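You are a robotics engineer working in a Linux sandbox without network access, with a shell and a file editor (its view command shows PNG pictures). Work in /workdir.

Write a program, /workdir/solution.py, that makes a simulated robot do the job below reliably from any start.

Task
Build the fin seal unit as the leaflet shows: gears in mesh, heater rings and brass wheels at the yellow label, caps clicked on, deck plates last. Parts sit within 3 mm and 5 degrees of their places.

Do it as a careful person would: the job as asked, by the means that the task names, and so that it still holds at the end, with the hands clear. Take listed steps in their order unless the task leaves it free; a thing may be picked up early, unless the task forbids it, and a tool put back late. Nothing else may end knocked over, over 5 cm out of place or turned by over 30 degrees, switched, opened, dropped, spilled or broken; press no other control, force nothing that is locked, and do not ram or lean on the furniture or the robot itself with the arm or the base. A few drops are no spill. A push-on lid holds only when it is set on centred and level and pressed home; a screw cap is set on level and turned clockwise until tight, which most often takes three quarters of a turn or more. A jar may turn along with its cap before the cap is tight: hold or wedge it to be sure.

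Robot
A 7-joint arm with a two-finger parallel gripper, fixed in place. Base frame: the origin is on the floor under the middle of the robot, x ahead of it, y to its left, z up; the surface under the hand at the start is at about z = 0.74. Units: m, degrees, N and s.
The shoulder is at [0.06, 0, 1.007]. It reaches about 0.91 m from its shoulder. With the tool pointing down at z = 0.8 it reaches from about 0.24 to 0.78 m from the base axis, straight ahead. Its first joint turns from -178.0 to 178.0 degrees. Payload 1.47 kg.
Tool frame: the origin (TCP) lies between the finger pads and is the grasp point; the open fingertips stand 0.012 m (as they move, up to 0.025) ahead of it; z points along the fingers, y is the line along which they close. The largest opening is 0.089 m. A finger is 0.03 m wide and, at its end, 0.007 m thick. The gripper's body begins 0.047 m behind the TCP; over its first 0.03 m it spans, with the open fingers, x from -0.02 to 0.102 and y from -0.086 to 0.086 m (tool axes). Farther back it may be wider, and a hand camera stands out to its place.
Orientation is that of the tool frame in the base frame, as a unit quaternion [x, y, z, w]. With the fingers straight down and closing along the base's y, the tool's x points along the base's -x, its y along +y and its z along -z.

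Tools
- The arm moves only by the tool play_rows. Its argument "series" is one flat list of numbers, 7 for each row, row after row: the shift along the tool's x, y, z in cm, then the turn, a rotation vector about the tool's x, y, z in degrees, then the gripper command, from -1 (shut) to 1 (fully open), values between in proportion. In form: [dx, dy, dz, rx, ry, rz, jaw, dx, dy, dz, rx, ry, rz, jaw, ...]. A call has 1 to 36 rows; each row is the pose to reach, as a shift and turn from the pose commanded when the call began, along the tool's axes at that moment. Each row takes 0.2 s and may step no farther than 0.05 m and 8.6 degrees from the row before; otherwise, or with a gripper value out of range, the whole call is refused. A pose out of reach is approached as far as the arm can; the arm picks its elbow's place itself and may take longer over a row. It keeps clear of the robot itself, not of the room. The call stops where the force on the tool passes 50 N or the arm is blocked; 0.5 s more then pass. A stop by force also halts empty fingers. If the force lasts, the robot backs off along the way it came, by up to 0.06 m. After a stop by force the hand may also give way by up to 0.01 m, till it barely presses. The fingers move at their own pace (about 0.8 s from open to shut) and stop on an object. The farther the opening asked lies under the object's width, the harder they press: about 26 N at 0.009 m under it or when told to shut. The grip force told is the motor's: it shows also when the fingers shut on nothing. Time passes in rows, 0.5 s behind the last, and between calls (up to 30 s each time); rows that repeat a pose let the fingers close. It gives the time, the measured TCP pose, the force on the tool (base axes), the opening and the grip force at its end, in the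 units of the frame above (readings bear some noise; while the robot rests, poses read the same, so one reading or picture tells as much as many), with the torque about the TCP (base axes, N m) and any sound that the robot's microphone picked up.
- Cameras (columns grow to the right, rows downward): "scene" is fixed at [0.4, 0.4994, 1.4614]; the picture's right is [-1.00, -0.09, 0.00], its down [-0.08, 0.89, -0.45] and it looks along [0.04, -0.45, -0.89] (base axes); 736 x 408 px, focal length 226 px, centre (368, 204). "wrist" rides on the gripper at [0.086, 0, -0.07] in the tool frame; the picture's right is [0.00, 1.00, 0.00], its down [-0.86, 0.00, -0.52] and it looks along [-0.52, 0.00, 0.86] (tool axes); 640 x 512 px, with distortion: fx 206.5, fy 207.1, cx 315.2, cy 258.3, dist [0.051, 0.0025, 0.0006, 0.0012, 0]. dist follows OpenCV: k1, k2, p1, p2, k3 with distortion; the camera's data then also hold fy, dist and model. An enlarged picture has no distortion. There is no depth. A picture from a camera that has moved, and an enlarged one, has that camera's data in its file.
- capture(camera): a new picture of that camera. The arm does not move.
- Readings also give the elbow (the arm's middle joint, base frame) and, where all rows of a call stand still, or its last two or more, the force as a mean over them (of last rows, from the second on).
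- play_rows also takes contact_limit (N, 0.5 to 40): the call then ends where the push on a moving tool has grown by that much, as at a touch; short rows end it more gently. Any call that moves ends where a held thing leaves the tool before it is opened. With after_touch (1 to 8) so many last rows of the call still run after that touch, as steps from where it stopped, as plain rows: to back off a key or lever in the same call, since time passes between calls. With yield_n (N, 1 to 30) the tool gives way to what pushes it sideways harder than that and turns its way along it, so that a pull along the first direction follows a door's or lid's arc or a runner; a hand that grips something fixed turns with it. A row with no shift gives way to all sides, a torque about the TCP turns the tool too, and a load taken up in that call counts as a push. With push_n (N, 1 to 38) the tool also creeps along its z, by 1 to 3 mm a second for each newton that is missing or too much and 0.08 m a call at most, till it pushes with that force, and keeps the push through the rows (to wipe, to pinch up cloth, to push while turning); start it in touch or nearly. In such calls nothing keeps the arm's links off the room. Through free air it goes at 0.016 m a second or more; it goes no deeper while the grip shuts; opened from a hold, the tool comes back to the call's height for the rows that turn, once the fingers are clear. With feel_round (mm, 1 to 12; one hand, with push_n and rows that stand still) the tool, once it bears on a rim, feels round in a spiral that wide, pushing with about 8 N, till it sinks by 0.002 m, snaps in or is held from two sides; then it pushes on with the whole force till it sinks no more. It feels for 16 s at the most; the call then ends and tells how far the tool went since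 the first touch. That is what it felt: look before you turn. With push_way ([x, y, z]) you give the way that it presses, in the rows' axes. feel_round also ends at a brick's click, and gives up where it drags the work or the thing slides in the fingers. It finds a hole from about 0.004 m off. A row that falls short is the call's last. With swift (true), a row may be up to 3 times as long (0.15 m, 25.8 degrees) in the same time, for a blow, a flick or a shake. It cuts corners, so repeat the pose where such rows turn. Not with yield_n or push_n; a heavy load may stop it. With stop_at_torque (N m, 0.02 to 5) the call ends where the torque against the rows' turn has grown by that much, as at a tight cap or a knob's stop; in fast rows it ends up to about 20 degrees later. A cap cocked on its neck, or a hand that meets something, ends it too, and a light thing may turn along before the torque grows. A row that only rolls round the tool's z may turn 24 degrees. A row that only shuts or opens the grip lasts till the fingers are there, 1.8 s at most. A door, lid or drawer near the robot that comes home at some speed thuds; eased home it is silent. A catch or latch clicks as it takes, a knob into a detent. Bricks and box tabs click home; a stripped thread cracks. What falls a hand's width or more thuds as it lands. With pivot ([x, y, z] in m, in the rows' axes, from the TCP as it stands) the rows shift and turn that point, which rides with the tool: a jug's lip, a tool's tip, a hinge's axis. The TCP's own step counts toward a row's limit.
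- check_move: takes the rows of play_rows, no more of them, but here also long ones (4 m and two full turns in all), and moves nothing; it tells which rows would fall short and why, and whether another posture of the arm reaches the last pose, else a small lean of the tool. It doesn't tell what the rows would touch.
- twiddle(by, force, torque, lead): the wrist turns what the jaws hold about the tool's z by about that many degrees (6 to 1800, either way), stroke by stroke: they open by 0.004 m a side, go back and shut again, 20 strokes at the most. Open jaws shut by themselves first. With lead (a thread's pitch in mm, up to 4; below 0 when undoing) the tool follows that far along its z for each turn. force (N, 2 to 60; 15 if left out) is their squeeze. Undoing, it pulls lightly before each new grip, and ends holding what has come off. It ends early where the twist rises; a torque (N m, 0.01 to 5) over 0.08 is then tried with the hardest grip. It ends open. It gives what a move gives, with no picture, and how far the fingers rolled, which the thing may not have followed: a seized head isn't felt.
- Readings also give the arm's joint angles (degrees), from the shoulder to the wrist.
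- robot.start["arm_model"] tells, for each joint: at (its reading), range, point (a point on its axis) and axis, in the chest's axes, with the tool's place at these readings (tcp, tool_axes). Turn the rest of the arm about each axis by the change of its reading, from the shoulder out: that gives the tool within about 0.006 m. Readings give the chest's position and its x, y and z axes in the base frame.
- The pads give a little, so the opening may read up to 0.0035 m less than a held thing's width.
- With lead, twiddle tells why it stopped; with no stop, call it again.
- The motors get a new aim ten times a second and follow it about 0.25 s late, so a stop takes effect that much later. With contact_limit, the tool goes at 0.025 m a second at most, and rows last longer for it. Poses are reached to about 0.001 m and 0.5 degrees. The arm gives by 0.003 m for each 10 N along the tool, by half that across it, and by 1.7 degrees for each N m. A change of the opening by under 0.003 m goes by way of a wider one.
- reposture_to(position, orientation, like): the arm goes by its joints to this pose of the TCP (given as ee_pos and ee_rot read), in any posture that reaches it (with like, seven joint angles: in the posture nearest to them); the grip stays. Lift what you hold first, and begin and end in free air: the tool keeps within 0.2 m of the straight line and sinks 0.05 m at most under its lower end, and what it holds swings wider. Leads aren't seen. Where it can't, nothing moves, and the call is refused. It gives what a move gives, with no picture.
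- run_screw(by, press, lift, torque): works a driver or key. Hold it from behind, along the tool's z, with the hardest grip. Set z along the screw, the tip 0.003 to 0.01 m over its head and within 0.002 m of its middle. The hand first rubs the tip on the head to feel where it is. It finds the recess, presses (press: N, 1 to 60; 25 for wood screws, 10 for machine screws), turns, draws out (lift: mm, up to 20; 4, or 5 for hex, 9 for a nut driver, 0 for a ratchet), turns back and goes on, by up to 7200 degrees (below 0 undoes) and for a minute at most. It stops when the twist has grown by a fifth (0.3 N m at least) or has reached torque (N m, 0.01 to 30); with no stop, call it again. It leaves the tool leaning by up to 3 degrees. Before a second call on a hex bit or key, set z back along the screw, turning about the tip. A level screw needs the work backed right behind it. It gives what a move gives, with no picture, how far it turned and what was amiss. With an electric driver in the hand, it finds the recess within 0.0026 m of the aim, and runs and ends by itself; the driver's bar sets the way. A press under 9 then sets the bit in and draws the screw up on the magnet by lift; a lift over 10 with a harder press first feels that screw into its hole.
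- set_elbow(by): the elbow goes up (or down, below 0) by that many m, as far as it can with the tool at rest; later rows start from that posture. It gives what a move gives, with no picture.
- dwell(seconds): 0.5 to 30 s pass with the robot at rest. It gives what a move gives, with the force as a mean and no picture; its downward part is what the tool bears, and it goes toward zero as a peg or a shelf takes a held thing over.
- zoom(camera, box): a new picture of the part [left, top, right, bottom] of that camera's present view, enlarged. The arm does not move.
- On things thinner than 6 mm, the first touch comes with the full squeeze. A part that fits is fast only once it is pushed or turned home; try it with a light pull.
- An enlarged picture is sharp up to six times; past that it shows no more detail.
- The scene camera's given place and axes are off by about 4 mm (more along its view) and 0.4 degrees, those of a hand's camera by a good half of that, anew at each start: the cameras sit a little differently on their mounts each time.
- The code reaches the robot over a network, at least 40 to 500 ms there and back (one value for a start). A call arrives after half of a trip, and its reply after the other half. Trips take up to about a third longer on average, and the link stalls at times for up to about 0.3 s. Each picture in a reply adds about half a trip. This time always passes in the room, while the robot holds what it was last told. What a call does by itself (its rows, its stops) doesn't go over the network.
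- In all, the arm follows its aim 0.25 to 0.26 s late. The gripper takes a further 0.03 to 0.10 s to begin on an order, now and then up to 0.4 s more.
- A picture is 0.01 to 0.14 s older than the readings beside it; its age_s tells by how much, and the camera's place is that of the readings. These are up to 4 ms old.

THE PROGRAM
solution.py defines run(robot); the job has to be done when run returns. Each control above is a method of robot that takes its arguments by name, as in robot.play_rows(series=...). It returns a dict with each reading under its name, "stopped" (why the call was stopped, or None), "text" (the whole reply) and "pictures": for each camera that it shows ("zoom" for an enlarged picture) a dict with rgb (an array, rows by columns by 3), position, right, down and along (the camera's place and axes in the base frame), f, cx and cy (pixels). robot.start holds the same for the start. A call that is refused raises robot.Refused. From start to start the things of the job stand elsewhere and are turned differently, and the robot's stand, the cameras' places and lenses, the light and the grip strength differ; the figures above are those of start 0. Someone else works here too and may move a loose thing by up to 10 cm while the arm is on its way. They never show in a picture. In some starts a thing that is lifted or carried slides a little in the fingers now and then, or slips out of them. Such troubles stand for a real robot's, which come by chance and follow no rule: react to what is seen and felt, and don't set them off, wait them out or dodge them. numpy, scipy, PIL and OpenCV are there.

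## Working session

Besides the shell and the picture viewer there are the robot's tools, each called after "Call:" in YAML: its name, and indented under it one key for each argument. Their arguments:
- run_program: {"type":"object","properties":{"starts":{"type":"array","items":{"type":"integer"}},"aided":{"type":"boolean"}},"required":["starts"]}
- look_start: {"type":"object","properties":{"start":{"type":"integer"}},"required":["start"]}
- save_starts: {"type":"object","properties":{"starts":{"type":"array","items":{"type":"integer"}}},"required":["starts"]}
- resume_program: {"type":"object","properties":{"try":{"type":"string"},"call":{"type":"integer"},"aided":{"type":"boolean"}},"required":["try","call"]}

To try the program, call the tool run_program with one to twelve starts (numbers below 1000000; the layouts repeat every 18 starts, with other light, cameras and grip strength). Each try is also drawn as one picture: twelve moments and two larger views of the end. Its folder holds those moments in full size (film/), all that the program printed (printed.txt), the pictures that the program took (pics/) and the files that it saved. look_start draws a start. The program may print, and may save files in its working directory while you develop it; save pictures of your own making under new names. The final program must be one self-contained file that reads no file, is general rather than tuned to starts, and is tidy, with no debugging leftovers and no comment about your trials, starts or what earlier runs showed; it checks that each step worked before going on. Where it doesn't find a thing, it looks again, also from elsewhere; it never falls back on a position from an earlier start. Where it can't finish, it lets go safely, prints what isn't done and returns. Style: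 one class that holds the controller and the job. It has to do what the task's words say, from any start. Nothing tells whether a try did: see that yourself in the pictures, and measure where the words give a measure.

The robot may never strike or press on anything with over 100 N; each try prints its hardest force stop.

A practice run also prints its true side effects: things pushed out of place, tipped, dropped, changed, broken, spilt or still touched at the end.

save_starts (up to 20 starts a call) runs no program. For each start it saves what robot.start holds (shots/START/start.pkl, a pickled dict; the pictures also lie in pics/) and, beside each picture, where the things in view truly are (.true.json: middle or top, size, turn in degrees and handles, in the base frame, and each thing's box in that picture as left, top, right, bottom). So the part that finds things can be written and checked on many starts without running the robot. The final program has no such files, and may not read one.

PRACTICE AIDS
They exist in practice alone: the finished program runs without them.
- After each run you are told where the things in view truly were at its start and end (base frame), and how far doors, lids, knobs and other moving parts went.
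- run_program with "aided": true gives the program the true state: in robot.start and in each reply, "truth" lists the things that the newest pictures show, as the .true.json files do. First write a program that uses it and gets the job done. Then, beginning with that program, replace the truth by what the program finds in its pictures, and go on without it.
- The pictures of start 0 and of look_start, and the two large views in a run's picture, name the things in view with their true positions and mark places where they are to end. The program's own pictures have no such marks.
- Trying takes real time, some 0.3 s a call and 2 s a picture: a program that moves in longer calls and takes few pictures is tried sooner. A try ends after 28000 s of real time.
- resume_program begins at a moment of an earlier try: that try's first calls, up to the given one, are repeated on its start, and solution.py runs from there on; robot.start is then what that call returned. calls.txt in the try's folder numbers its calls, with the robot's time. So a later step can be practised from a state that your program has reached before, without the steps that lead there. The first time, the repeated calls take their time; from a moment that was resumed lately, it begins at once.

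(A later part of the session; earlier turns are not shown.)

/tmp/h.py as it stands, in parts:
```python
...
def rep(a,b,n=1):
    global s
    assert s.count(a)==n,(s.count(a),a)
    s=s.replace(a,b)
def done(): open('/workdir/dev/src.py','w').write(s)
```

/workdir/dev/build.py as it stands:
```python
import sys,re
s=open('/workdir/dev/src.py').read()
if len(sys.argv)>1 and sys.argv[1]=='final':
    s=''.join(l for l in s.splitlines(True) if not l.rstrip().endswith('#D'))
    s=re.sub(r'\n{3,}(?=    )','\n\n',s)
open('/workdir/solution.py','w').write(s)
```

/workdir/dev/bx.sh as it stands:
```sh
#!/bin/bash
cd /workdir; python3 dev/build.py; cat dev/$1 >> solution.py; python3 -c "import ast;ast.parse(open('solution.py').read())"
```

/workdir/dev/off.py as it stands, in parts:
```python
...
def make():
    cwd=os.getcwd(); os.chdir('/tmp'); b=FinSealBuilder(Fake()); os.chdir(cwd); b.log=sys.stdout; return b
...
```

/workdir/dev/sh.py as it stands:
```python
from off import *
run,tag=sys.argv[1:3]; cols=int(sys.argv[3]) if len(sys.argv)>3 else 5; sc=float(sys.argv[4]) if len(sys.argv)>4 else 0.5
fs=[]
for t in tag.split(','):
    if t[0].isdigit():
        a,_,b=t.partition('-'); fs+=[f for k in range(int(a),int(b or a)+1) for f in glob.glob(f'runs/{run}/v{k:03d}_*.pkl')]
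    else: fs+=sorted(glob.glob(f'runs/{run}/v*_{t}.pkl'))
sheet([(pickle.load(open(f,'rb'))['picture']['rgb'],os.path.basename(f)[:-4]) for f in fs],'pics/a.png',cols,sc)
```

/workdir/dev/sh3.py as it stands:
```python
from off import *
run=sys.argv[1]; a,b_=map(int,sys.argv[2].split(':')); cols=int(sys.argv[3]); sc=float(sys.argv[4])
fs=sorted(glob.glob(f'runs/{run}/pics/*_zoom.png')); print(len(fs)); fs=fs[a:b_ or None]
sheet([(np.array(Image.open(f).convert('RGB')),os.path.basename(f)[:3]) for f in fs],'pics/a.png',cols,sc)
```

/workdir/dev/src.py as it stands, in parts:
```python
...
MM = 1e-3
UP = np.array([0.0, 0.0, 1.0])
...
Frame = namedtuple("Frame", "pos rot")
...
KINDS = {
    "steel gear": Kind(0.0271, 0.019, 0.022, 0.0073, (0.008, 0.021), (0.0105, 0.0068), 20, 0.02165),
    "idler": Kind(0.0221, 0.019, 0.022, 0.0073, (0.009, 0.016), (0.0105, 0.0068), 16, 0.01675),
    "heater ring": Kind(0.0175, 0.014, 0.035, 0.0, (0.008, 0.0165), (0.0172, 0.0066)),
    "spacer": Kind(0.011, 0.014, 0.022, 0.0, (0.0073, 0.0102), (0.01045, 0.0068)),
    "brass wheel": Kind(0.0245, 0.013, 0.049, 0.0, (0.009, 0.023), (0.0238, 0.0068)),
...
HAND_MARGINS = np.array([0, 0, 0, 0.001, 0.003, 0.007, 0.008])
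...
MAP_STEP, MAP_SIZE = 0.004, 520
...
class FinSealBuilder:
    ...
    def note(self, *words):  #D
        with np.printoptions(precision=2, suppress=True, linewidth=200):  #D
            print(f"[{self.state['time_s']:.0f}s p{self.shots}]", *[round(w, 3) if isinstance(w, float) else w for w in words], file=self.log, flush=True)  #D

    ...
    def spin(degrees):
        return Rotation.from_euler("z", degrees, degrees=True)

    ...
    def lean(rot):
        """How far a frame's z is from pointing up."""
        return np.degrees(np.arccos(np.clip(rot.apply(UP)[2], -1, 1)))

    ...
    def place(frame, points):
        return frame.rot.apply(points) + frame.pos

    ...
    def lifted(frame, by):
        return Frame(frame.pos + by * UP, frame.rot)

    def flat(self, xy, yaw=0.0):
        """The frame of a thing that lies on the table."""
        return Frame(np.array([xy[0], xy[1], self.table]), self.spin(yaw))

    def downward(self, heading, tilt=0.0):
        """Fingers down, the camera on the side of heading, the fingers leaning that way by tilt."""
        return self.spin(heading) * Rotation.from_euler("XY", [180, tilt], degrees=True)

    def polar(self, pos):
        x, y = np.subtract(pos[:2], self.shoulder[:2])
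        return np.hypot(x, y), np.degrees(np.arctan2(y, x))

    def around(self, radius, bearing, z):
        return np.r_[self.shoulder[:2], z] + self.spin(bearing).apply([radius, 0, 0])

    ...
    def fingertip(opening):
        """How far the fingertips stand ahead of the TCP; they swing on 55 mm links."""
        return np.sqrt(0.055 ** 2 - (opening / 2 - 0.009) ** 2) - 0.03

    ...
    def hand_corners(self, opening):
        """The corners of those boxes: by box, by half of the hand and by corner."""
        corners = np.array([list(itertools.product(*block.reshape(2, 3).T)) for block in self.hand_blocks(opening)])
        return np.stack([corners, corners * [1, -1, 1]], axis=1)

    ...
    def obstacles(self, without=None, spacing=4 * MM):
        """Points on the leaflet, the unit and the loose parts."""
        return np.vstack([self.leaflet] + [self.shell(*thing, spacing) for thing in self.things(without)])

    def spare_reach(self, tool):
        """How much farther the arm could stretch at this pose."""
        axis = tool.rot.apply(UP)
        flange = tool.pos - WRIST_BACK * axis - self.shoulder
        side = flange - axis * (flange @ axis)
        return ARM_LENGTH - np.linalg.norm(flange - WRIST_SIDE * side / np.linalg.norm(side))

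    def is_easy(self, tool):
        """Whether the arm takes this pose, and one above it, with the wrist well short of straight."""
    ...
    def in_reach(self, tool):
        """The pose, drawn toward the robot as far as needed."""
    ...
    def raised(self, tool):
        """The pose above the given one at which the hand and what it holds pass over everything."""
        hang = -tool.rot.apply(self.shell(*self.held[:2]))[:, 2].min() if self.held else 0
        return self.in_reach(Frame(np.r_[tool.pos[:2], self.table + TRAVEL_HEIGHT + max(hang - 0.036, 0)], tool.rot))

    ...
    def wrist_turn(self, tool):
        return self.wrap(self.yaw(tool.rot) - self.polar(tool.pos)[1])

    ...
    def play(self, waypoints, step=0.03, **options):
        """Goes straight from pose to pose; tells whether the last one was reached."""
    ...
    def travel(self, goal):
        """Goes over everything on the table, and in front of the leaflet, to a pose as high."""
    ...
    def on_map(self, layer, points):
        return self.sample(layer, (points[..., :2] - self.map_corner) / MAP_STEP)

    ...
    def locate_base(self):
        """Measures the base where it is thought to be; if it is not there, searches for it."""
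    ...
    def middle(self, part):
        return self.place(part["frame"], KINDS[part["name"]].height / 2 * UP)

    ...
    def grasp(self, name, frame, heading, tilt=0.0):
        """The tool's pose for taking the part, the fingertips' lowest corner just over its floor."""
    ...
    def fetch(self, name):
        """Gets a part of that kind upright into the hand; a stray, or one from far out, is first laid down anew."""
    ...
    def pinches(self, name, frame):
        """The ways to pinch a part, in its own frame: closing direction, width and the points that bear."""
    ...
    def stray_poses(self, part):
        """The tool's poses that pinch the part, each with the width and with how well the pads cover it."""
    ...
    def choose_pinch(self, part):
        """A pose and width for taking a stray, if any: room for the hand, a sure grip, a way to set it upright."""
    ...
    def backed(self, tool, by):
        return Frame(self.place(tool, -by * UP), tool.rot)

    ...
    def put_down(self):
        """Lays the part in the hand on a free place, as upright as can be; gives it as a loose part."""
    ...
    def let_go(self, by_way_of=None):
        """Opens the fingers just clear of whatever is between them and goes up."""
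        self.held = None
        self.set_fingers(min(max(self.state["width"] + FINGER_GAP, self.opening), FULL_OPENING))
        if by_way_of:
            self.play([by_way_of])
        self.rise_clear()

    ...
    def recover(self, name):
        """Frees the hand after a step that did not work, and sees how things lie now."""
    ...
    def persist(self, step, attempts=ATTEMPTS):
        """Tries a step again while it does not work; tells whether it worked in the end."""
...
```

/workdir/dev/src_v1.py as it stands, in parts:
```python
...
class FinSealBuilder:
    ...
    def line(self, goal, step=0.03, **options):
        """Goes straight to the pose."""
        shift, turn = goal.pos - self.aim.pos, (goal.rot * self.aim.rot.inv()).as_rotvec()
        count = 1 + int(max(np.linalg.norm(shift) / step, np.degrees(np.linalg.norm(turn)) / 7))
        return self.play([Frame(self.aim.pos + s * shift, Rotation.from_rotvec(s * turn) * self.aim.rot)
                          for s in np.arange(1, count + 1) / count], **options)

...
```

```bash
cd /workdir && grep -v '#D$' dev/src.py | sed -n '/def choose_pinch/,/def least_room/p' && cat > dev/e35.py <<'EOF'
from off import *
b=make(); b.log=open('/dev/null','w')
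b.base=Frame(np.array([0.589,0.306,0.74]),b.spin(125)); b.tabletop[:]=1
for name in sys.argv[1:]:
  k=KINDS[name]
  for r in (0.80,0.85,0.89,0.925,0.95,0.98):
    row=[]
    for yaw in (0,15,30,45,60,75,90,None):
        mid=b.around(r,11,0.74+(k.radius if yaw is not None else k.height/2))
        rot=Rotation.from_euler('ZY',[11+(yaw or 0),90 if yaw is not None else 180],degrees=True)
        part=dict(name=name,frame=Frame(mid-rot.apply(k.height/2*UP),rot),score=1,stray=True); b.loose=[part]
        p=b.choose_pinch(part)
        row.append('      -     ' if p is None else 'w%2.0f t%3.0f h%3.0f'%(p[1]*1000,180-b.lean(p[0].rot),b.wrist_turn(p[0])))
    print(name,r,' | '.join(row))
EOF
cd dev && time python3 e35.py cap; cd ..; python3 dev/sh3.py 040_start129 -4:0 4 0.7
```

```text
    def choose_pinch(self, part):
        """A pose and width for taking a stray, if any: room for the hand, a sure grip, a way to set it upright."""
        name, frame = part["name"], part["frame"]
        everything = np.vstack([self.obstacles(part), self.shell(name, frame)])
        obstacles = everything[np.linalg.norm(everything - self.middle(part), axis=1) < 0.3]
        tried, rated = self.failed_at(self.middle(part)), []
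        for tool, width, cover in self.stray_poses(part):
            lowest = (self.hand_corners(width) @ tool.rot.as_matrix()[2]).min(axis=(1, 2)) + tool.pos[2]
            if (lowest - HAND_MARGINS).min() > self.table + MM and self.is_easy(tool):
                miss = self.laying(name, self.chain(self.invert(tool), frame), width)[1]
                again = sum((tool.rot * before.rot.inv()).magnitude() < np.radians(25) for before in tried)
                off_middle = abs(self.local(tool, self.middle(part))[0]) * (name == "deck plate")
                rated.append((40 * cover - np.clip(miss, 10, 200) - 0.15 * (180 - self.lean(tool.rot)) - 25 * again
                              - 300 * off_middle, tool, width))
        best = (-np.inf,)
        for rating, tool, width in sorted(rated, key=lambda way: -way[0]):
            if rating < best[0]:
                break
            room, before = min(3.5 * MM, self.wrist_room(tool, everything)), self.backed(tool, 0.03)
            for pose in (tool, self.backed(tool, 0.015), before, self.lifted(before, 0.03)):
                if rating - self.crowding(room) > best[0]:
                    room = min(room, self.clearances(pose, width + FINGER_GAP, obstacles).min())
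            if rating - self.crowding(room) > best[0]:
                best = rating - self.crowding(room), room, tool, width
        if len(best) == 1 or best[1] < self.least_room(tried) or len(tried) % 4 == 3:
            return None
        return best[2:]

    @staticmethod
    def least_room(tried):
cap 0.8 w22 t 20 h -0 | w22 t 30 h 15 | w22 t 30 h 30 | w14 t 40 h-46 | w14 t 30 h-30 | w14 t 20 h165 | w14 t 20 h  0 | w22 t 30 h-165
cap 0.85 w22 t 40 h -0 | w22 t 40 h 15 | w22 t 50 h 30 |       -      | w14 t 50 h-31 | w14 t 40 h-15 | w14 t 40 h  0 |       -     
cap 0.89       -      |       -      |       -      |       -      |       -      |       -      |       -      |       -     
cap 0.925       -      |       -      |       -      |       -      |       -      |       -      |       -      |       -     
cap 0.95       -      |       -      |       -      |       -      |       -      |       -      |       -      |       -     
cap 0.98       -      |       -      |       -      |       -      |       -      |       -      |       -      |       -     
176
real	0m6.745s
user	0m6.772s
sys	0m0.105s
```

View /workdir/pics/a.png

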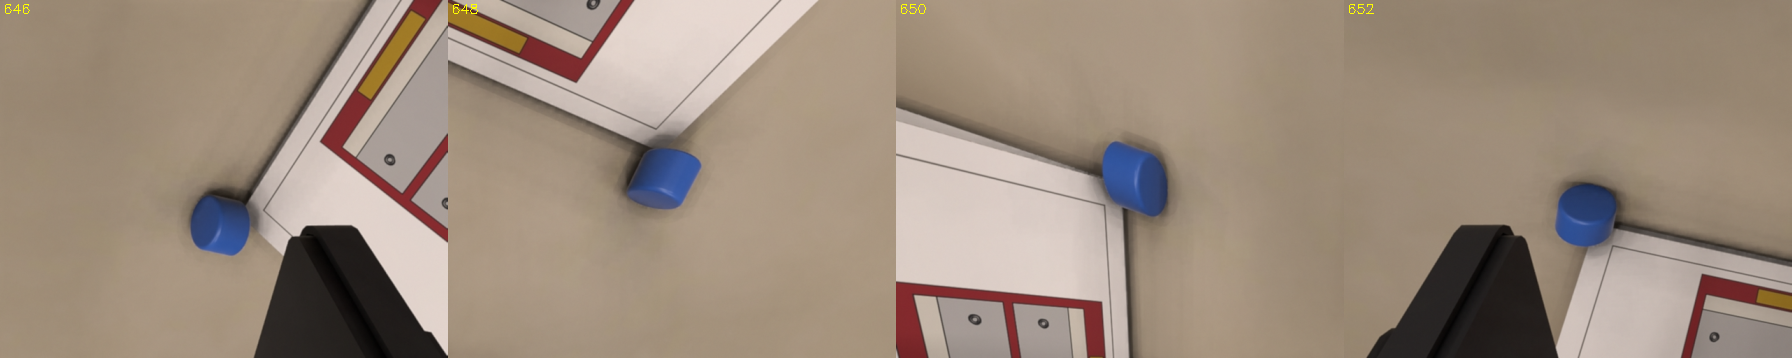

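```bash
cd /workdir && grep -v '#D$' dev/src.py | sed -n '/def find_leaflet/,/def covers/p' && cat /tmp/h.py && cat /tmp/h.py - > /tmp/p90.py <<'EOF'
rep('''    def is_easy(self, tool):
        """Whether the arm takes this pose, and one above it, with the wrist well short of straight."""
        if min(self.spare_reach(tool), self.spare_reach(self.lifted(tool, 0.06))) < 0:
            return False
''','''    def is_easy(self, tool, outstretched=False):
        """Whether the arm takes this pose, and one above it, with the wrist well short of straight.

        An outstretched arm may straighten its wrist, as long as the hand leans away from the robot.
        """
        if min(self.spare_reach(tool), self.spare_reach(self.lifted(tool, 0.06))) < 0:
            return False
        if outstretched and abs(self.wrist_turn(tool)) < 31 and abs(tool.rot.apply([0, 1, 0])[2]) < 0.1:
            return True
''')
rep('''        frame = part["frame"]
        for closing, width, points in self.pinches(part["name"], frame):
            y = frame.rot.apply(closing)
''','''        frame = part["frame"]
        for (closing, width, points), skew in itertools.product(self.pinches(part["name"], frame), skews):
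            y = (self.spin(skew) * frame.rot).apply(closing)
''')
rep('''    def stray_poses(self, part):
        """The tool's poses that pinch the part, each with the width and with how well the pads cover it."""
''','''    def stray_poses(self, part, skews):
        """The tool's poses that pinch the part, each with the width and with how well the pads cover it.

        With a skew, the closing fingers turn the part on the table by that many degrees.
        """
''')
rep('''                        yield Frame(rot.apply(tip - self.fingertip(width) * UP), rot), width, cover
''','''                        yield Frame(rot.apply(tip - self.fingertip(width) * UP), rot), width, cover - abs(skew) / 20
''')
rep('''        for tool, width, cover in self.stray_poses(part):
            lowest = (self.hand_corners(width) @ tool.rot.as_matrix()[2]).min(axis=(1, 2)) + tool.pos[2]
            if (lowest - HAND_MARGINS).min() > self.table + MM and self.is_easy(tool):
''','''        far = self.polar(self.middle(part))[0] > FAR_OUT
        for tool, width, cover in self.stray_poses(part, (0, -15, 15, -30, 30) if far and KINDS[name].band else (0,)):
            lowest = (self.hand_corners(width) @ tool.rot.as_matrix()[2]).min(axis=(1, 2)) + tool.pos[2]
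            if (lowest - HAND_MARGINS).min() > self.table + MM and self.is_easy(tool, far):
''')
rep('''WRIST_TURN = 165
''','''WRIST_TURN, FAR_OUT = 165, 0.76
''')
rep('''        if not self.play([aside, self.lifted(aside, max(self.table + 0.13 - aside.pos[2], 0.02))], contact_limit=15):
''','''        above = self.in_reach(self.lifted(aside, max(self.table + 0.13 - aside.pos[2], 0.02)))
        if not self.play([aside, above], contact_limit=15):
''')
done()
EOF
python3 /tmp/p90.py && grep -n -A3 'def polar' dev/src.py && cd dev && time python3 e35.py cap && python3 - <<'EOF'
from off import *
b=make()
for tilt in (40,50,60,70):
    print(tilt,[round(max(r for r in np.arange(0.7,1.1,0.002) if b.spare_reach(b.grasp('cap',b.flat(b.around(r,11,0.74)),11+h,tilt))>0),3) for h in (0,10,20,30)])
EOF
```

```text
    def find_leaflet(self, paper):
        """Points on the leaflet's face, which leans back from the edge that it stands on."""
        for operation in (cv2.MORPH_CLOSE, cv2.MORPH_OPEN):
            paper = cv2.morphologyEx(paper.astype(np.uint8), operation, np.ones((5, 5), np.uint8))
        sides = []
        for contour in cv2.findContours(paper, cv2.RETR_EXTERNAL, cv2.CHAIN_APPROX_NONE)[0]:
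            if cv2.contourArea(contour) * MAP_STEP ** 2 > 0.015:
                hull = self.map_corner + MAP_STEP * cv2.approxPolyDP(cv2.convexHull(contour), 3, True)[:, 0]
                sides += [(a, b) for a, b in zip(hull, np.roll(hull, -1, 0)) if self.polar((a + b) / 2)[0] > 0.5]
        if sides:
            a, b = max(sides, key=lambda side: self.wrap(self.polar(side[0])[1] - self.polar(side[1])[1]))
            back = self.spin(90).apply(np.r_[b - a, 0]) / np.linalg.norm(b - a)
            self.leaflet = np.array([np.r_[a + s * (b - a), self.table] + h * (UP + 0.55 * back)
                                     for s in np.linspace(0, 1, 30) for h in np.linspace(0, 0.27, 19)])

    def covers(self, name, frame, xy):
s=open('/workdir/dev/src.py').read()
def rep(a,b,n=1):
    global s
    assert s.count(a)==n,(s.count(a),a)
    s=s.replace(a,b)
def done(): open('/workdir/dev/src.py','w').write(s)
183:    def polar(self, pos):
184-        x, y = np.subtract(pos[:2], self.shoulder[:2])
185-        return np.hypot(x, y), np.degrees(np.arctan2(y, x))
186-
cap 0.8 w22 t 20 h -0 | w22 t 30 h 15 | w22 t 30 h 30 | w14 t 40 h-46 | w14 t 30 h-30 | w14 t 20 h165 | w14 t 20 h  0 | w22 t 30 h-165
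cap 0.85 w22 t 40 h -0 | w22 t 50 h 15 | w22 t 50 h 30 | w14 t 50 h-30 | w14 t 50 h-31 | w14 t 40 h-15 | w14 t 40 h  0 |       -     
cap 0.89       -      |       -      |       -      |       -      |       -      |       -      |       -      |       -     
cap 0.925       -      |       -      |       -      |       -      |       -      |       -      |       -      |       -     
cap 0.95       -      |       -      |       -      |       -      |       -      |       -      |       -      |       -     
cap 0.98       -      |       -      |       -      |       -      |       -      |       -      |       -      |       -     
40 [np.float64(0.854), np.float64(0.852), np.float64(0.846), np.float64(0.836)]
50 [np.float64(0.872), np.float64(0.872), np.float64(0.866), np.float64(0.854)]
60 [np.float64(0.88), np.float64(0.88), np.float64(0.876), np.float64(0.866)]
70 [np.float64(0.872), np.float64(0.88), np.float64(0.88), np.float64(0.87)]
real	0m29.601s
user	0m29.659s
sys	0m0.048s
```

```bash
cd /workdir && cat /tmp/h.py - > /tmp/p91.py <<'EOF'
rep('''    def stray_poses(self, part, skews):
        """The tool's poses that pinch the part, each with the width and with how well the pads cover it.

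        With a skew, the closing fingers turn the part on the table by that many degrees.
        """
        frame = part["frame"]
        for (closing, width, points), skew in itertools.product(self.pinches(part["name"], frame), skews):
            y = (self.spin(skew) * frame.rot).apply(closing)
            if abs(y[2]) > 0.6:
''','''    def stray_poses(self, part, far):
        """The tool's poses that pinch the part, each with the width and with how well the pads cover it.

        Far out, the pads' corners have to do, and the closing fingers may have to turn a part on its side into line.
        """
        name, frame = part["name"], part["frame"]
        skews = (0, -15, 15, -30, 30) if far and KINDS[name].band and abs(self.lean(frame.rot) - 90) < 20 else (0,)
        asides = np.array([-8, 0, 8, 12] if far else [-8, 0, 8]) * MM
        for (closing, width, points), skew in itertools.product(self.pinches(name, frame), skews):
            y = (self.spin(skew) * frame.rot).apply(closing)
            if abs(y[2]) > (0.1 if skew else 0.6):
''')
rep("itertools.product((-8 * MM, 0, 8 * MM), np.array([4, 7, 10, 14]) * MM)","itertools.product(asides, np.array([4, 7, 10, 14]) * MM)")
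rep("self.stray_poses(part, (0, -15, 15, -30, 30) if far and KINDS[name].band else (0,))","self.stray_poses(part, far)")
done()
EOF
python3 /tmp/p91.py && sed -i 's/for r in (0.80,0.85,0.89,0.925,0.95,0.98)/for r in (0.78,0.82,0.845,0.86,0.868,0.875)/' dev/e35.py && mkdir -p /tmp/old && cp dev/src_v14.py /tmp/old/src.py && sed 's#/workdir/dev#/tmp/old#' dev/off.py > /tmp/old/off.py && cp dev/e35.py /tmp/old/ && (cd /tmp/old && echo OLD && python3 e35.py cap "heater ring" > /tmp/o1.txt &) ; cd dev && python3 e35.py cap "heater ring" > /tmp/o2.txt; cat /tmp/o1.txt; echo NEW; cat /tmp/o2.txt
```

```text
OLD
cap 0.78 w22 t 20 h -0 | w22 t 20 h 15 | w22 t 20 h 30 | w22 t 18 h 44 | w22 t 18 h 60 | w22 t 18 h 75 | w14 t 20 h  0 | w22 t 20 h-165
cap 0.82 w22 t 30 h -0 | w22 t 30 h 15 | w22 t 40 h 30 | w14 t 50 h-46 | w14 t 30 h-30 | w14 t 30 h-15 | w14 t 30 h  0 | w22 t 30 h-165
cap 0.845 w22 t 40 h -0 | w22 t 40 h 15 | w22 t 50 h 30 |       -      | w14 t 50 h-31 | w14 t 40 h-15 | w14 t 40 h  0 |       -     
cap 0.86       -      |       -      |       -      |       -      | w14 t 50 h-31 | w14 t 40 h-15 | w14 t 40 h  0 |       -     
cap 0.868       -      |       -      |       -      |       -      |       -      |       -      |       -      |       -     
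cap 0.875       -      |       -      |       -      |       -      |       -      |       -      |       -      |       -     
heater ring 0.78 w35 t 30 h -0 | w35 t 20 h-165 | w35 t 20 h-149 | w35 t 18 h-135 | w35 t 18 h-119 | w35 t 18 h-104 | w35 t 30 h 89 | w35 t 20 h 30
heater ring 0.82 w35 t 30 h -0 | w35 t 30 h-165 | w35 t 30 h-149 | w35 t 60 h 46 | w35 t 30 h-120 | w35 t 30 h 74 | w35 t 30 h 89 | w35 t 40 h 30
heater ring 0.845 w35 t 40 h -0 | w35 t 40 h 15 | w35 t 50 h 31 | w35 t 52 h 45 | w14 t 40 h-31 | w14 t 40 h-15 | w14 t 30 h  0 | w35 t 40 h 15
heater ring 0.86 w35 t 40 h -0 | w35 t 52 h 16 |       -      |       -      | w14 t 50 h-31 | w14 t 40 h-15 | w14 t 40 h  0 |       -     
heater ring 0.868       -      |       -      |       -      |       -      | w14 t 50 h-31 | w14 t 40 h-15 | w14 t 40 h  0 |       -     
heater ring 0.875       -      |       -      |       -      |       -      |       -      |       -      | w14 t 40 h  0 |       -     
NEW
cap 0.78 w22 t 20 h -0 | w22 t 20 h 15 | w22 t 20 h 30 | w22 t 18 h 44 | w22 t 18 h 60 | w22 t 18 h 75 | w14 t 20 h  0 | w22 t 20 h-165
cap 0.82 w22 t 30 h -0 | w22 t 30 h 15 | w22 t 40 h 30 | w14 t 50 h-46 | w14 t 30 h-30 | w14 t 30 h-15 | w14 t 30 h  0 | w22 t 60 h 15
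cap 0.845 w22 t 40 h -0 | w22 t 40 h 15 | w22 t 50 h 30 | w14 t 50 h-30 | w14 t 50 h-31 | w14 t 40 h-15 | w14 t 40 h  0 | w22 t 60 h 15
cap 0.86 w22 t 50 h -0 | w22 t 50 h 15 | w22 t 60 h 30 | w22 t 60 h 30 | w14 t 50 h-31 | w14 t 50 h-15 | w14 t 40 h  0 | w22 t 60 h 15
cap 0.868 w22 t 50 h -0 | w22 t 60 h 15 | w22 t 60 h 15 | w22 t 60 h 15 | w14 t 50 h-15 | w14 t 50 h-15 | w14 t 50 h  0 | w22 t 60 h 15
cap 0.875 w22 t 60 h -0 | w22 t 60 h 15 | w22 t 60 h 15 | w22 t 60 h 15 | w14 t 50 h-15 | w14 t 50 h-15 | w14 t 50 h  0 | w22 t 60 h 15
heater ring 0.78 w35 t 60 h -0 | w35 t 20 h-165 | w35 t 20 h-149 | w35 t 18 h-135 | w35 t 18 h-119 | w35 t 18 h-104 | w35 t 30 h 89 | w35 t 20 h 30
heater ring 0.82 w35 t 60 h -0 | w35 t 30 h-165 | w35 t 30 h-149 | w35 t 60 h 46 | w35 t 30 h-120 | w35 t 30 h 74 | w35 t 30 h 89 | w35 t 30 h 15
heater ring 0.845 w35 t 60 h -0 | w35 t 60 h 15 | w35 t 60 h 31 | w35 t 52 h 45 | w14 t 40 h-31 | w14 t 30 h165 | w14 t 30 h  0 | w35 t 40 h 15
heater ring 0.86 w35 t 60 h -0 | w35 t 60 h 15 | w35 t 60 h 31 | w35 t 60 h 31 | w14 t 50 h-31 | w14 t 40 h-15 | w14 t 40 h  0 | w35 t 50 h 15
heater ring 0.868 w35 t 60 h -0 | w35 t 60 h 15 | w35 t 60 h 31 | w35 t 60 h 31 | w14 t 50 h-31 | w14 t 40 h-15 | w14 t 40 h  0 | w35 t 60 h 15
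heater ring 0.875 w35 t 60 h -0 | w35 t 60 h 15 | w35 t 60 h 15 | w35 t 60 h 15 | w14 t 50 h-15 | w14 t 50 h-16 | w14 t 40 h  0 | w35 t 60 h  0
```

```bash
cd /workdir && cat /tmp/h.py - > /tmp/p92.py <<'EOF'
rep('''                              - 300 * off_middle, tool, width))
''','''                              - 300 * off_middle - 15 * (far and not self.is_easy(tool)), tool, width))
''')
done()
EOF
python3 /tmp/p92.py && cat > dev/exp_far.py <<'EOF'


class Exp(FinSealBuilder):
    def searches(self, name):
        yield

    def build(self):
        rng = np.random.default_rng(int(abs(self.lens["f"] * 1000 + self.aim.pos[0] * 1e5)) % 100000)
        self.persist(lambda _: self.locate_base(), 4)
        caps = sorted((p for p in self.loose if p["name"] == "cap"), key=lambda p: self.polar(p["frame"].pos)[0])
        caps[0]["score"] = 1.05
        def get(attempt):
            if attempt or self.failures:
                self.recover("cap")
            self.fetch("cap")
        for k in range(3):
            if not self.persist(get, 3):
                return
            print("in hand", k)
            if k == 2:
                break
            tree, b0 = cKDTree(self.obstacles()[:, :2]), self.polar(self.base.pos)[1]
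            inland = cv2.distanceTransform(np.uint8(self.tabletop), cv2.DIST_L2, 3) * MAP_STEP
            r, h = (0.866, rng.uniform(-15, 15)) if k == 0 else (0.848, rng.choice([-40, 40]))
            def free(b):
                p = self.around(r, b, 0)
                line = p - np.outer(np.linspace(0, 0.16, 6), self.spin(b + h).apply([1, 0, 0]))
                return min(tree.query(line[:, :2])[0].min(), self.on_map(inland, p[None])[0])
            b = max(b0 + np.arange(-50, 51, 2), key=free)
            rot = self.downward(b + h, 66)
            tool = Frame(self.around(r, b, self.table + 0.021) - rot.apply(self.place(self.held.frame, 0.007 * UP)), rot)
            self.note("FAR", r, h, free(b), self.spare_reach(tool))
            try:
                self.travel(self.raised(tool))
                self.play([self.lifted(tool, 0.04), tool], contact_limit=5)
                self.let_go(self.backed(self.aim, 0.03))
            except RuntimeError as t:
                print(t)
            self.focus = tool.pos
            self.failures.append((self.base.pos, self.aim))
        self.put_down()
        print("ok")


def run(robot):
    Exp(robot).build()
EOF
dev/bx.sh exp_far.py && echo built
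```

```text
built
```

Call:
run_program:
  starts: [1070,1071,1072,1073]
  aided: true

```text
start 1070: the program ran to its end; ended at 317 s after 157 calls; force stops 0; side effects: none; picture: runs/041_start1070/film.png
truly, at the start (base frame, m): fin seal base middle [0.648, -0.035, 0.783], turned -89.0 degrees; steel gear middle [0.453, 0.129, 0.749], turned 8.0 degrees; plain spacer middle [0.582, 0.291, 0.747], turned 147.0 degrees; green pulling wheel middle [0.456, -0.272, 0.746], turned -100.0 degrees; steel gear middle [0.473, 0.335, 0.749], turned 124.0 degrees; plain spacer middle [0.781, 0.221, 0.747], turned 60.0 degrees; green pulling wheel middle [0.542, -0.273, 0.746], turned 173.0 degrees; steel gear middle [0.653, 0.161, 0.749], turned -88.0 degrees; heater ring middle [0.486, -0.466, 0.747], turned -29.0 degrees; brass sealing wheel middle [0.466, -0.392, 0.746], turned 132.0 degrees; steel gear middle [0.573, 0.147, 0.749], turned -175.0 degrees; heater ring middle [0.571, -0.482, 0.747], turned -67.0 degrees; brass sealing wheel middle [0.66, -0.335, 0.746], turned 97.0 degrees; nylon idler gear middle [0.724, 0.171, 0.749], turned 95.0 degrees; deck plate middle [0.44, -0.051, 0.75], turned -100.0 degrees; deck plate middle [0.537, -0.044, 0.75], turned -90.0 degrees
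truly, at the end (base frame, m): fin seal base middle [0.648, -0.035, 0.783], turned -89.0 degrees; steel gear middle [0.453, 0.129, 0.749], turned 8.0 degrees; plain spacer middle [0.582, 0.291, 0.747], turned 147.0 degrees; green pulling wheel middle [0.456, -0.272, 0.746], turned -100.0 degrees; steel gear middle [0.473, 0.335, 0.749], turned 124.0 degrees; green pulling wheel middle [0.542, -0.273, 0.746], turned 173.0 degrees; heater ring middle [0.486, -0.466, 0.747], turned -29.0 degrees; brass sealing wheel middle [0.466, -0.392, 0.746], turned 132.0 degrees; steel gear middle [0.573, 0.147, 0.749], turned -175.0 degrees; heater ring middle [0.571, -0.482, 0.747], turned -67.0 degrees; brass sealing wheel middle [0.66, -0.335, 0.746], turned 97.0 degrees; deck plate middle [0.44, -0.051, 0.75], turned -100.0 degrees; deck plate middle [0.537, -0.044, 0.75], turned -90.0 degrees; shaft cap middle [0.439, -0.541, 0.747], turned -131.0 degrees; shaft cap middle [0.732, -0.336, 0.747], turned -152.0 degrees
in hand 0
in hand 1
in hand 2
ok

start 1071: the program ran to its end; ended at 269 s after 140 calls; force stops 0; side effects: none; picture: runs/041_start1071/film.png
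truly, at the start (base frame, m): fin seal base middle [0.729, -0.055, 0.783], turned -98.0 degrees; steel gear middle [0.542, 0.146, 0.749], turned 179.0 degrees; plain spacer middle [0.478, 0.352, 0.747], turned 166.0 degrees; green pulling wheel middle [0.483, -0.253, 0.746], turned -129.0 degrees; steel gear middle [0.515, 0.265, 0.749], turned -96.0 degrees; plain spacer middle [0.498, 0.205, 0.747], turned -50.0 degrees; green pulling wheel middle [0.606, -0.277, 0.746], turned -159.0 degrees; steel gear middle [0.644, 0.144, 0.749], turned 59.0 degrees; heater ring middle [0.514, -0.505, 0.747], turned 89.0 degrees; brass sealing wheel middle [0.485, -0.361, 0.746], turned 75.0 degrees; steel gear middle [0.641, 0.251, 0.749], turned -131.0 degrees; heater ring middle [0.664, -0.551, 0.747], turned -155.0 degrees; brass sealing wheel middle [0.608, -0.384, 0.746], turned -144.0 degrees; nylon idler gear middle [0.792, 0.164, 0.749], turned 81.0 degrees; deck plate middle [0.483, -0.042, 0.75], turned -83.0 degrees; deck plate middle [0.579, -0.086, 0.75], turned -92.0 degrees
truly, at the end (base frame, m): fin seal base middle [0.729, -0.055, 0.783], turned -98.0 degrees; steel gear middle [0.542, 0.146, 0.749], turned 179.0 degrees; plain spacer middle [0.478, 0.352, 0.747], turned 166.0 degrees; green pulling wheel middle [0.483, -0.253, 0.746], turned -129.0 degrees; steel gear middle [0.515, 0.265, 0.749], turned -96.0 degrees; plain spacer middle [0.498, 0.205, 0.747], turned -50.0 degrees; green pulling wheel middle [0.606, -0.277, 0.746], turned -159.0 degrees; steel gear middle [0.644, 0.144, 0.749], turned 59.0 degrees; heater ring middle [0.514, -0.505, 0.747], turned 89.0 degrees; brass sealing wheel middle [0.485, -0.361, 0.746], turned 75.0 degrees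; steel gear middle [0.641, 0.251, 0.749], turned -131.0 degrees; heater ring middle [0.664, -0.551, 0.747], turned -155.0 degrees; brass sealing wheel middle [0.608, -0.384, 0.746], turned -144.0 degrees; nylon idler gear middle [0.792, 0.164, 0.749], turned 81.0 degrees; deck plate middle [0.483, -0.042, 0.75], turned -83.0 degrees; deck plate middle [0.579, -0.086, 0.75], turned -92.0 degrees
in hand 0
in hand 1
the cap slipped out of the fingers
in hand 2
ok

start 1072: the program ran to its end; ended at 399 s after 189 calls; force stops 0; side effects: none; picture: runs/041_start1072/film.png
truly, at the start (base frame, m): fin seal base middle [0.639, -0.012, 0.783], turned 82.0 degrees; steel gear middle [0.416, 0.196, 0.749], turned 106.0 degrees; plain spacer middle [0.386, 0.274, 0.747], turned 20.0 degrees; green pulling wheel middle [0.406, -0.271, 0.746], turned -47.0 degrees; steel gear middle [0.462, 0.408, 0.749], turned -105.0 degrees; plain spacer middle [0.501, 0.245, 0.747], turned -143.0 degrees; green pulling wheel middle [0.527, -0.197, 0.746], turned -79.0 degrees; steel gear middle [0.571, 0.194, 0.749], turned 66.0 degrees; heater ring middle [0.386, -0.422, 0.747], turned -122.0 degrees; brass sealing wheel middle [0.458, -0.357, 0.746], turned 72.0 degrees; steel gear middle [0.599, 0.35, 0.749], turned 30.0 degrees; heater ring middle [0.533, -0.398, 0.747], turned -73.0 degrees; brass sealing wheel middle [0.607, -0.358, 0.746], turned -22.0 degrees; nylon idler gear middle [0.648, 0.169, 0.749], turned 91.0 degrees; deck plate middle [0.383, -0.007, 0.75], turned -94.0 degrees; deck plate middle [0.49, -0.009, 0.75], turned -92.0 degrees
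truly, at the end (base frame, m): fin seal base middle [0.639, -0.012, 0.783], turned 82.0 degrees; steel gear middle [0.416, 0.196, 0.749], turned 106.0 degrees; plain spacer middle [0.386, 0.274, 0.747], turned 20.0 degrees; green pulling wheel middle [0.406, -0.271, 0.746], turned -47.0 degrees; steel gear middle [0.462, 0.408, 0.749], turned -105.0 degrees; plain spacer middle [0.501, 0.245, 0.747], turned -143.0 degrees; green pulling wheel middle [0.527, -0.197, 0.746], turned -79.0 degrees; steel gear middle [0.571, 0.194, 0.749], turned 66.0 degrees; steel gear middle [0.599, 0.35, 0.749], turned 30.0 degrees; brass sealing wheel middle [0.607, -0.358, 0.746], turned -22.0 degrees; nylon idler gear middle [0.648, 0.169, 0.749], turned 91.0 degrees; deck plate middle [0.383, -0.007, 0.75], turned -94.0 degrees; deck plate middle [0.49, -0.009, 0.75], turned -92.0 degrees; shaft cap middle [0.767, 0.361, 0.747], turned 108.0 degrees; shaft cap middle [0.614, 0.4, 0.747], turned -89.0 degrees
in hand 0
in hand 1
Attempt 1: the cap lies upside down.
Attempt 2: the cap lies upside down.
Attempt 3: the cap is not between the fingers.

start 1073: the program ran to its end; ended at 305 s after 158 calls; force stops 0; side effects: none; picture: runs/041_start1073/film.png
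truly, at the start (base frame, m): fin seal base middle [0.622, -0.109, 0.783], turned -92.0 degrees; steel gear middle [0.382, 0.099, 0.749], turned -29.0 degrees; plain spacer middle [0.422, 0.239, 0.747], turned 28.0 degrees; green pulling wheel middle [0.461, -0.291, 0.746], turned -19.0 degrees; steel gear middle [0.335, 0.218, 0.749], turned -50.0 degrees; plain spacer middle [0.766, 0.226, 0.747], turned -6.0 degrees; green pulling wheel middle [0.53, -0.288, 0.746], turned -92.0 degrees; steel gear middle [0.558, 0.076, 0.749], turned -79.0 degrees; heater ring middle [0.421, -0.524, 0.747], turned -89.0 degrees; brass sealing wheel middle [0.375, -0.346, 0.746], turned -39.0 degrees; steel gear middle [0.557, 0.182, 0.749], turned -72.0 degrees; heater ring middle [0.549, -0.472, 0.747], turned 81.0 degrees; brass sealing wheel middle [0.466, -0.376, 0.746], turned 49.0 degrees; nylon idler gear middle [0.709, 0.147, 0.749], turned -155.0 degrees; deck plate middle [0.399, -0.114, 0.75], turned -91.0 degrees; deck plate middle [0.475, -0.081, 0.75], turned -88.0 degrees
truly, at the end (base frame, m): fin seal base middle [0.622, -0.109, 0.783], turned -92.0 degrees; steel gear middle [0.382, 0.099, 0.749], turned -29.0 degrees; plain spacer middle [0.422, 0.239, 0.747], turned 28.0 degrees; green pulling wheel middle [0.461, -0.291, 0.746], turned -19.0 degrees; steel gear middle [0.335, 0.218, 0.749], turned -50.0 degrees; green pulling wheel middle [0.53, -0.288, 0.746], turned -92.0 degrees; steel gear middle [0.558, 0.076, 0.749], turned -79.0 degrees; heater ring middle [0.421, -0.524, 0.747], turned -89.0 degrees; brass sealing wheel middle [0.375, -0.346, 0.746], turned -39.0 degrees; steel gear middle [0.557, 0.182, 0.749], turned -72.0 degrees; heater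 ring middle [0.549, -0.472, 0.747], turned 81.0 degrees; brass sealing wheel middle [0.466, -0.376, 0.746], turned 49.0 degrees; nylon idler gear middle [0.708, 0.147, 0.749], turned -155.0 degrees; deck plate middle [0.399, -0.114, 0.75], turned -91.0 degrees; deck plate middle [0.475, -0.081, 0.75], turned -88.0 degrees; shaft cap middle [0.613, 0.359, 0.747], turned -57.0 degrees
in hand 0
Attempt 1: the way was cut short.
in hand 1
in hand 2
ok
```

```bash
cd /workdir; for s in 1070 1071 1073; do echo == $s; grep 'FAR\|pinch\|TROUBLE\|lying\|at stray\|gripped' runs/041_start$s/log.txt | cut -c1-150; done; echo == 1072; awk '/FAR/{n++} n>=2' runs/041_start1072/log.txt | grep -v 'grasp way\|finger room' | cut -c1-170
```

```text
== 1070
[55s p13] gripped 0.022 22.3 [-0.5, 0.4, -1.1] [0.0, -0.02, -0.01] [-0.06  0.07 -0.74]
[55s p13] FAR 0.866 0.861 0.09550001 0.012
[98s p17] lying cap 0.9142996 0.744 0.582 [772.69 489.8  750.6 ] lean 88.976 True sunk 0.0
[113s p21] lying cap 0.95212996 0.767 0.556 [773.09 490.26 749.6 ] lean 87.868 True sunk 0.0
[113s p21] pinch 18 -20.128 room 3.5 width 0.022 turn 0.382 x,y up [60. -0.] miss, gap [20.  0.]
[134s p21] at stray [0.01 0.3  0.16] [34.5, 81.1, 9.2, 50.1, 27.0, -12.8, -34.1]
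[135s p22] gripped 0.021 21.5 [-0.1, 0.2, 0.2] [-0.01, 0.01, 0.0] [-0.31  0.46  0.21]
[168s p27] lying cap 0.86532915 0.578 0.628 [568.22 389.81 746.2 ] lean 1.909 False sunk 0.0
[188s p29] gripped 0.021 22.1 [-0.1, -0.2, -0.4] [0.01, 0.02, 0.01] [-1.36 -0.15 -0.53]
[188s p29] FAR 0.848 40 0.084398136 0.003
[226s p33] lying cap 0.8909061 0.645 0.572 [ 653.53 -604.26  749.92] lean 89.809 True sunk 0.0
[240s p37] lying cap 0.93469054 0.676 0.552 [ 653.47 -604.24  749.27] lean 89.311 True sunk 0.0
[240s p37] pinch 41 -5.128 room 3.5 width 0.022 turn 39.748 x,y up [60.  0.] miss, gap [20.  0.]
[257s p37] at stray [ 0.29 -0.38 -0.52] [-63.3, 82.6, 30.7, 41.6, 42.9, 29.7, -95.1]
[258s p38] gripped 0.021 21.9 [-0.2, 0.5, 0.1] [-0.01, 0.0, 0.05] [-0.29 -0.57 -0.33]
[289s p43] lying cap 0.8530292 0.567 0.629 [ 441.93 -542.84  746.21] lean 1.02 False sunk 0.0
[305s p45] gripped 0.022 21.3 [1.2, 0.7, -0.2] [0.03, 0.01, 0.03] [-0.26  0.1  -0.84]
== 1071
[61s p13] gripped 0.021 28.2 [-0.1, -0.3, 0.4] [-0.02, 0.03, 0.0] [-0.72 -0.88 -1.25]
[61s p13] FAR 0.866 -11.619 0.08797938 0.015
[98s p17] lying cap 0.9195672 0.687 0.484 [765.07 498.1  749.61] lean 22.313 True sunk 0.0
[113s p21] lying cap 0.9554556 0.77 0.53 [764.83 497.67 749.77] lean 89.406 True sunk 0.0
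[113s p21] pinch 20 -45.128 room 3.5 width 0.022 turn -5.909 x,y up [60. -0.] miss, gap [20.  0.]
[133s p21] at stray [-0.93  0.38  0.59] [43.9, 81.1, -27.6, 52.0, -27.0, -12.2, 54.8]
[134s p22] gripped 0.021 28.3 [-0.1, -0.2, 0.2] [-0.01, -0.03, -0.02] [-1.32  0.11  0.72]
[167s p27] lying cap 0.88572586 0.601 0.587 [564.92 396.78 746.68] lean 1.796 False sunk 0.0
[187s p29] gripped 0.022 27.6 [-0.9, 0.6, 0.5] [0.0, 0.04, 0.01] [-0.93 -1.03  0.95]
[187s p29] FAR 0.848 40 0.062 0.004
[230s p35] gripped 0.022 28.0 [0.7, 0.2, -0.1] [-0.02, -0.03, 0.01] [ 1.61 -0.4   0.72]
[256s p38] gripped 0.022 27.7 [-0.4, -0.6, 0.6] [-0.01, 0.0, 0.01] [ 0.21 -1.07  0.65]
== 1073
[55s p14] gripped 0.022 27.5 [0.4, -0.6, 0.7] [0.04, -0.03, -0.01] [ 1.05 -0.48 -0.73]
[55s p14] FAR 0.866 5.881 0.097 0.013
[80s p14] TROUBLE the way was cut short
[92s p18] lying cap 0.9078802 0.718 0.552 [814.83 419.69 750.34] lean 90.602 True sunk 0.0
[107s p22] lying cap 0.9514431 0.763 0.536 [814.94 419.66 750.07] lean 90.351 True sunk 0.0
[107s p22] pinch 18 -13.711 room 3.5 width 0.022 turn 17.579 x,y up [60.  0.] miss, gap [27.17  0.36]
[126s p22] at stray [-1.71 -0.42 -0.56] [19.3, 82.0, 28.6, 43.5, 52.5, 4.3, -88.1]
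[127s p23] gripped 0.021 27.5 [0.2, 0.6, -0.1] [-0.01, -0.01, 0.0] [-1.58 -0.21 -0.73]
[158s p28] lying cap 0.836237 0.556 0.628 [655.12 332.08 746.44] lean 2.017 False sunk 0.0
[178s p30] gripped 0.021 27.6 [-0.1, 0.5, 0.2] [0.01, -0.01, 0.0] [-0.05 -0.76  0.27]
[178s p30] FAR 0.848 40 0.089 0.004
[214s p34] lying cap 0.7888329 0.449 0.525 [772.67  73.43 749.83] lean 85.027 True sunk 0.0
[229s p38] lying cap 0.8733879 0.472 0.473 [773.17  73.66 750.15] lean 85.948 True sunk 0.0
[229s p38] pinch 113 0.215 room 3.5 width 0.022 turn 66.059 x,y up [10.  0.] miss, gap [35.  0.]
[242s p38] at stray [-0.89 -0.69  0.72] [0.1, 64.1, 7.2, 52.3, 3.5, 60.3, -70.8]
[243s p39] gripped 0.021 28.1 [-0.2, -0.7, 0.2] [0.02, 0.01, 0.02] [-0.66 -0.65  0.66]
[277s p44] lying cap 0.84465176 0.545 0.6 [612.64 358.47 746.35] lean 1.531 False sunk 0.0
[293s p46] gripped 0.022 27.9 [0.5, 0.5, -1.1] [0.0, -0.01, -0.02] [-0.41 -0.95  0.17]
== 1072
[197s p30] FAR 0.848 -40 0.12224001 0.004
[217s p30]    mend [80.1, 79.9, -66.4, 67.5, 3.2, 20.9, 75.1]
[222s p30]    posture None [41.3, 4.1, -2.5, 103.5, 0.1, 72.3, 42.2]
[236s p34] lying cap 0.9136391 0.693 0.675 [708.64 510.22 746.52] lean 177.419 True sunk 0.0
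[252s p38] lying cap 0.955287 0.704 0.64 [708.27 510.49 746.72] lean 2.388 False sunk 0.0
[265s p39] sight [('cap', 0.82, 707, 510), ('cap', 0.78, 706, 512), ('cap', 0.88, 707, 512)]
[270s p40] measured cap 0.886 [707.09 511.78 739.25] 0.0 moved [0.09 0.1  0.  ]
[270s p40] bore 0.089
[270s p40] TROUBLE the cap lies upside down
[290s p44] lying cap 0.909383 0.693 0.671 [708.64 510.3  746.36] lean 178.506 True sunk 0.0
[305s p48] lying cap 0.9540044 0.704 0.64 [708.55 510.56 746.29] lean 2.255 False sunk 0.0
[305s p48] pinch 25 9.0 room 3.5 width 0.022 turn -27.857 x,y up [40.  0.] miss, gap [0. 0.]
[324s p48] at stray [0.98 1.53 0.39] [47.0, 72.1, -12.4, 50.9, -24.6, 26.3, 55.3]
[326s p49] gripped 0.022 28.0 [-0.3, 1.1, 2.5] [0.04, 0.03, -0.01] [0.87 1.94 0.56]
[339s p49] put down [569.01 449.91 739.64] lean 0.113 gap 0.015 left [-0.93  0.16  0.39] [68.0, 48.4, -25.0, 94.4, -40.5, 25.6, 97.2]
[346s p51] sight [('steel', 0.67, 597, 351), ('steel', 0.8, 466, 408), ('cap', 0.97, 569, 449)]
[351s p52] measured cap 0.825 [568.55 449.96 739.25] 0.0 moved [-0.15  0.95  0.  ]
[351s p52] bore 0.069
[351s p52] TROUBLE the cap lies upside down
[367s p56] lying cap 0.7925992 0.515 0.646 [568.52 448.92 746.71] lean 178.428 True sunk 0.0
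[383s p60] lying cap 0.8616238 0.52 0.607 [568.32 449.42 746.68] lean 177.684 True sunk 0.0
[383s p60] pinch 410 -115.484 room 3.5 width 0.022 turn -121.153 x,y up [-20.   0.] miss, gap [129.96   3.33]
[397s p60] at stray [-0.38 -0.07 -0.42] [40.6, 48.5, -5.5, 82.1, 31.9, 44.7, 95.3]
[399s p61] gripped 0.0 22.8 [-0.2, -0.3, -1.0] [-0.02, -0.01, -0.03] [-0.84 -0.23 -0.57]
[399s p61] TROUBLE the cap is not between the fingers
```

```bash
cd /workdir && python3 dev/sh.py 041_start1072 35-38,40,52,60,61 4 0.6 && cp dev/src.py dev/src_v15.py && python3 dev/build.py final && python3 /tmp/lint.py; awk 'length>120' solution.py | head; grep -n '#X\|#D\|self.note\|truth\|class Exp\|open(' solution.py; wc -l solution.py; python3 -c "import solution; print('imports')"; md5sum solution.py
```

```text
[]
1943 solution.py
imports
09291527de5b12aa9708735b14f389cb  solution.py
```

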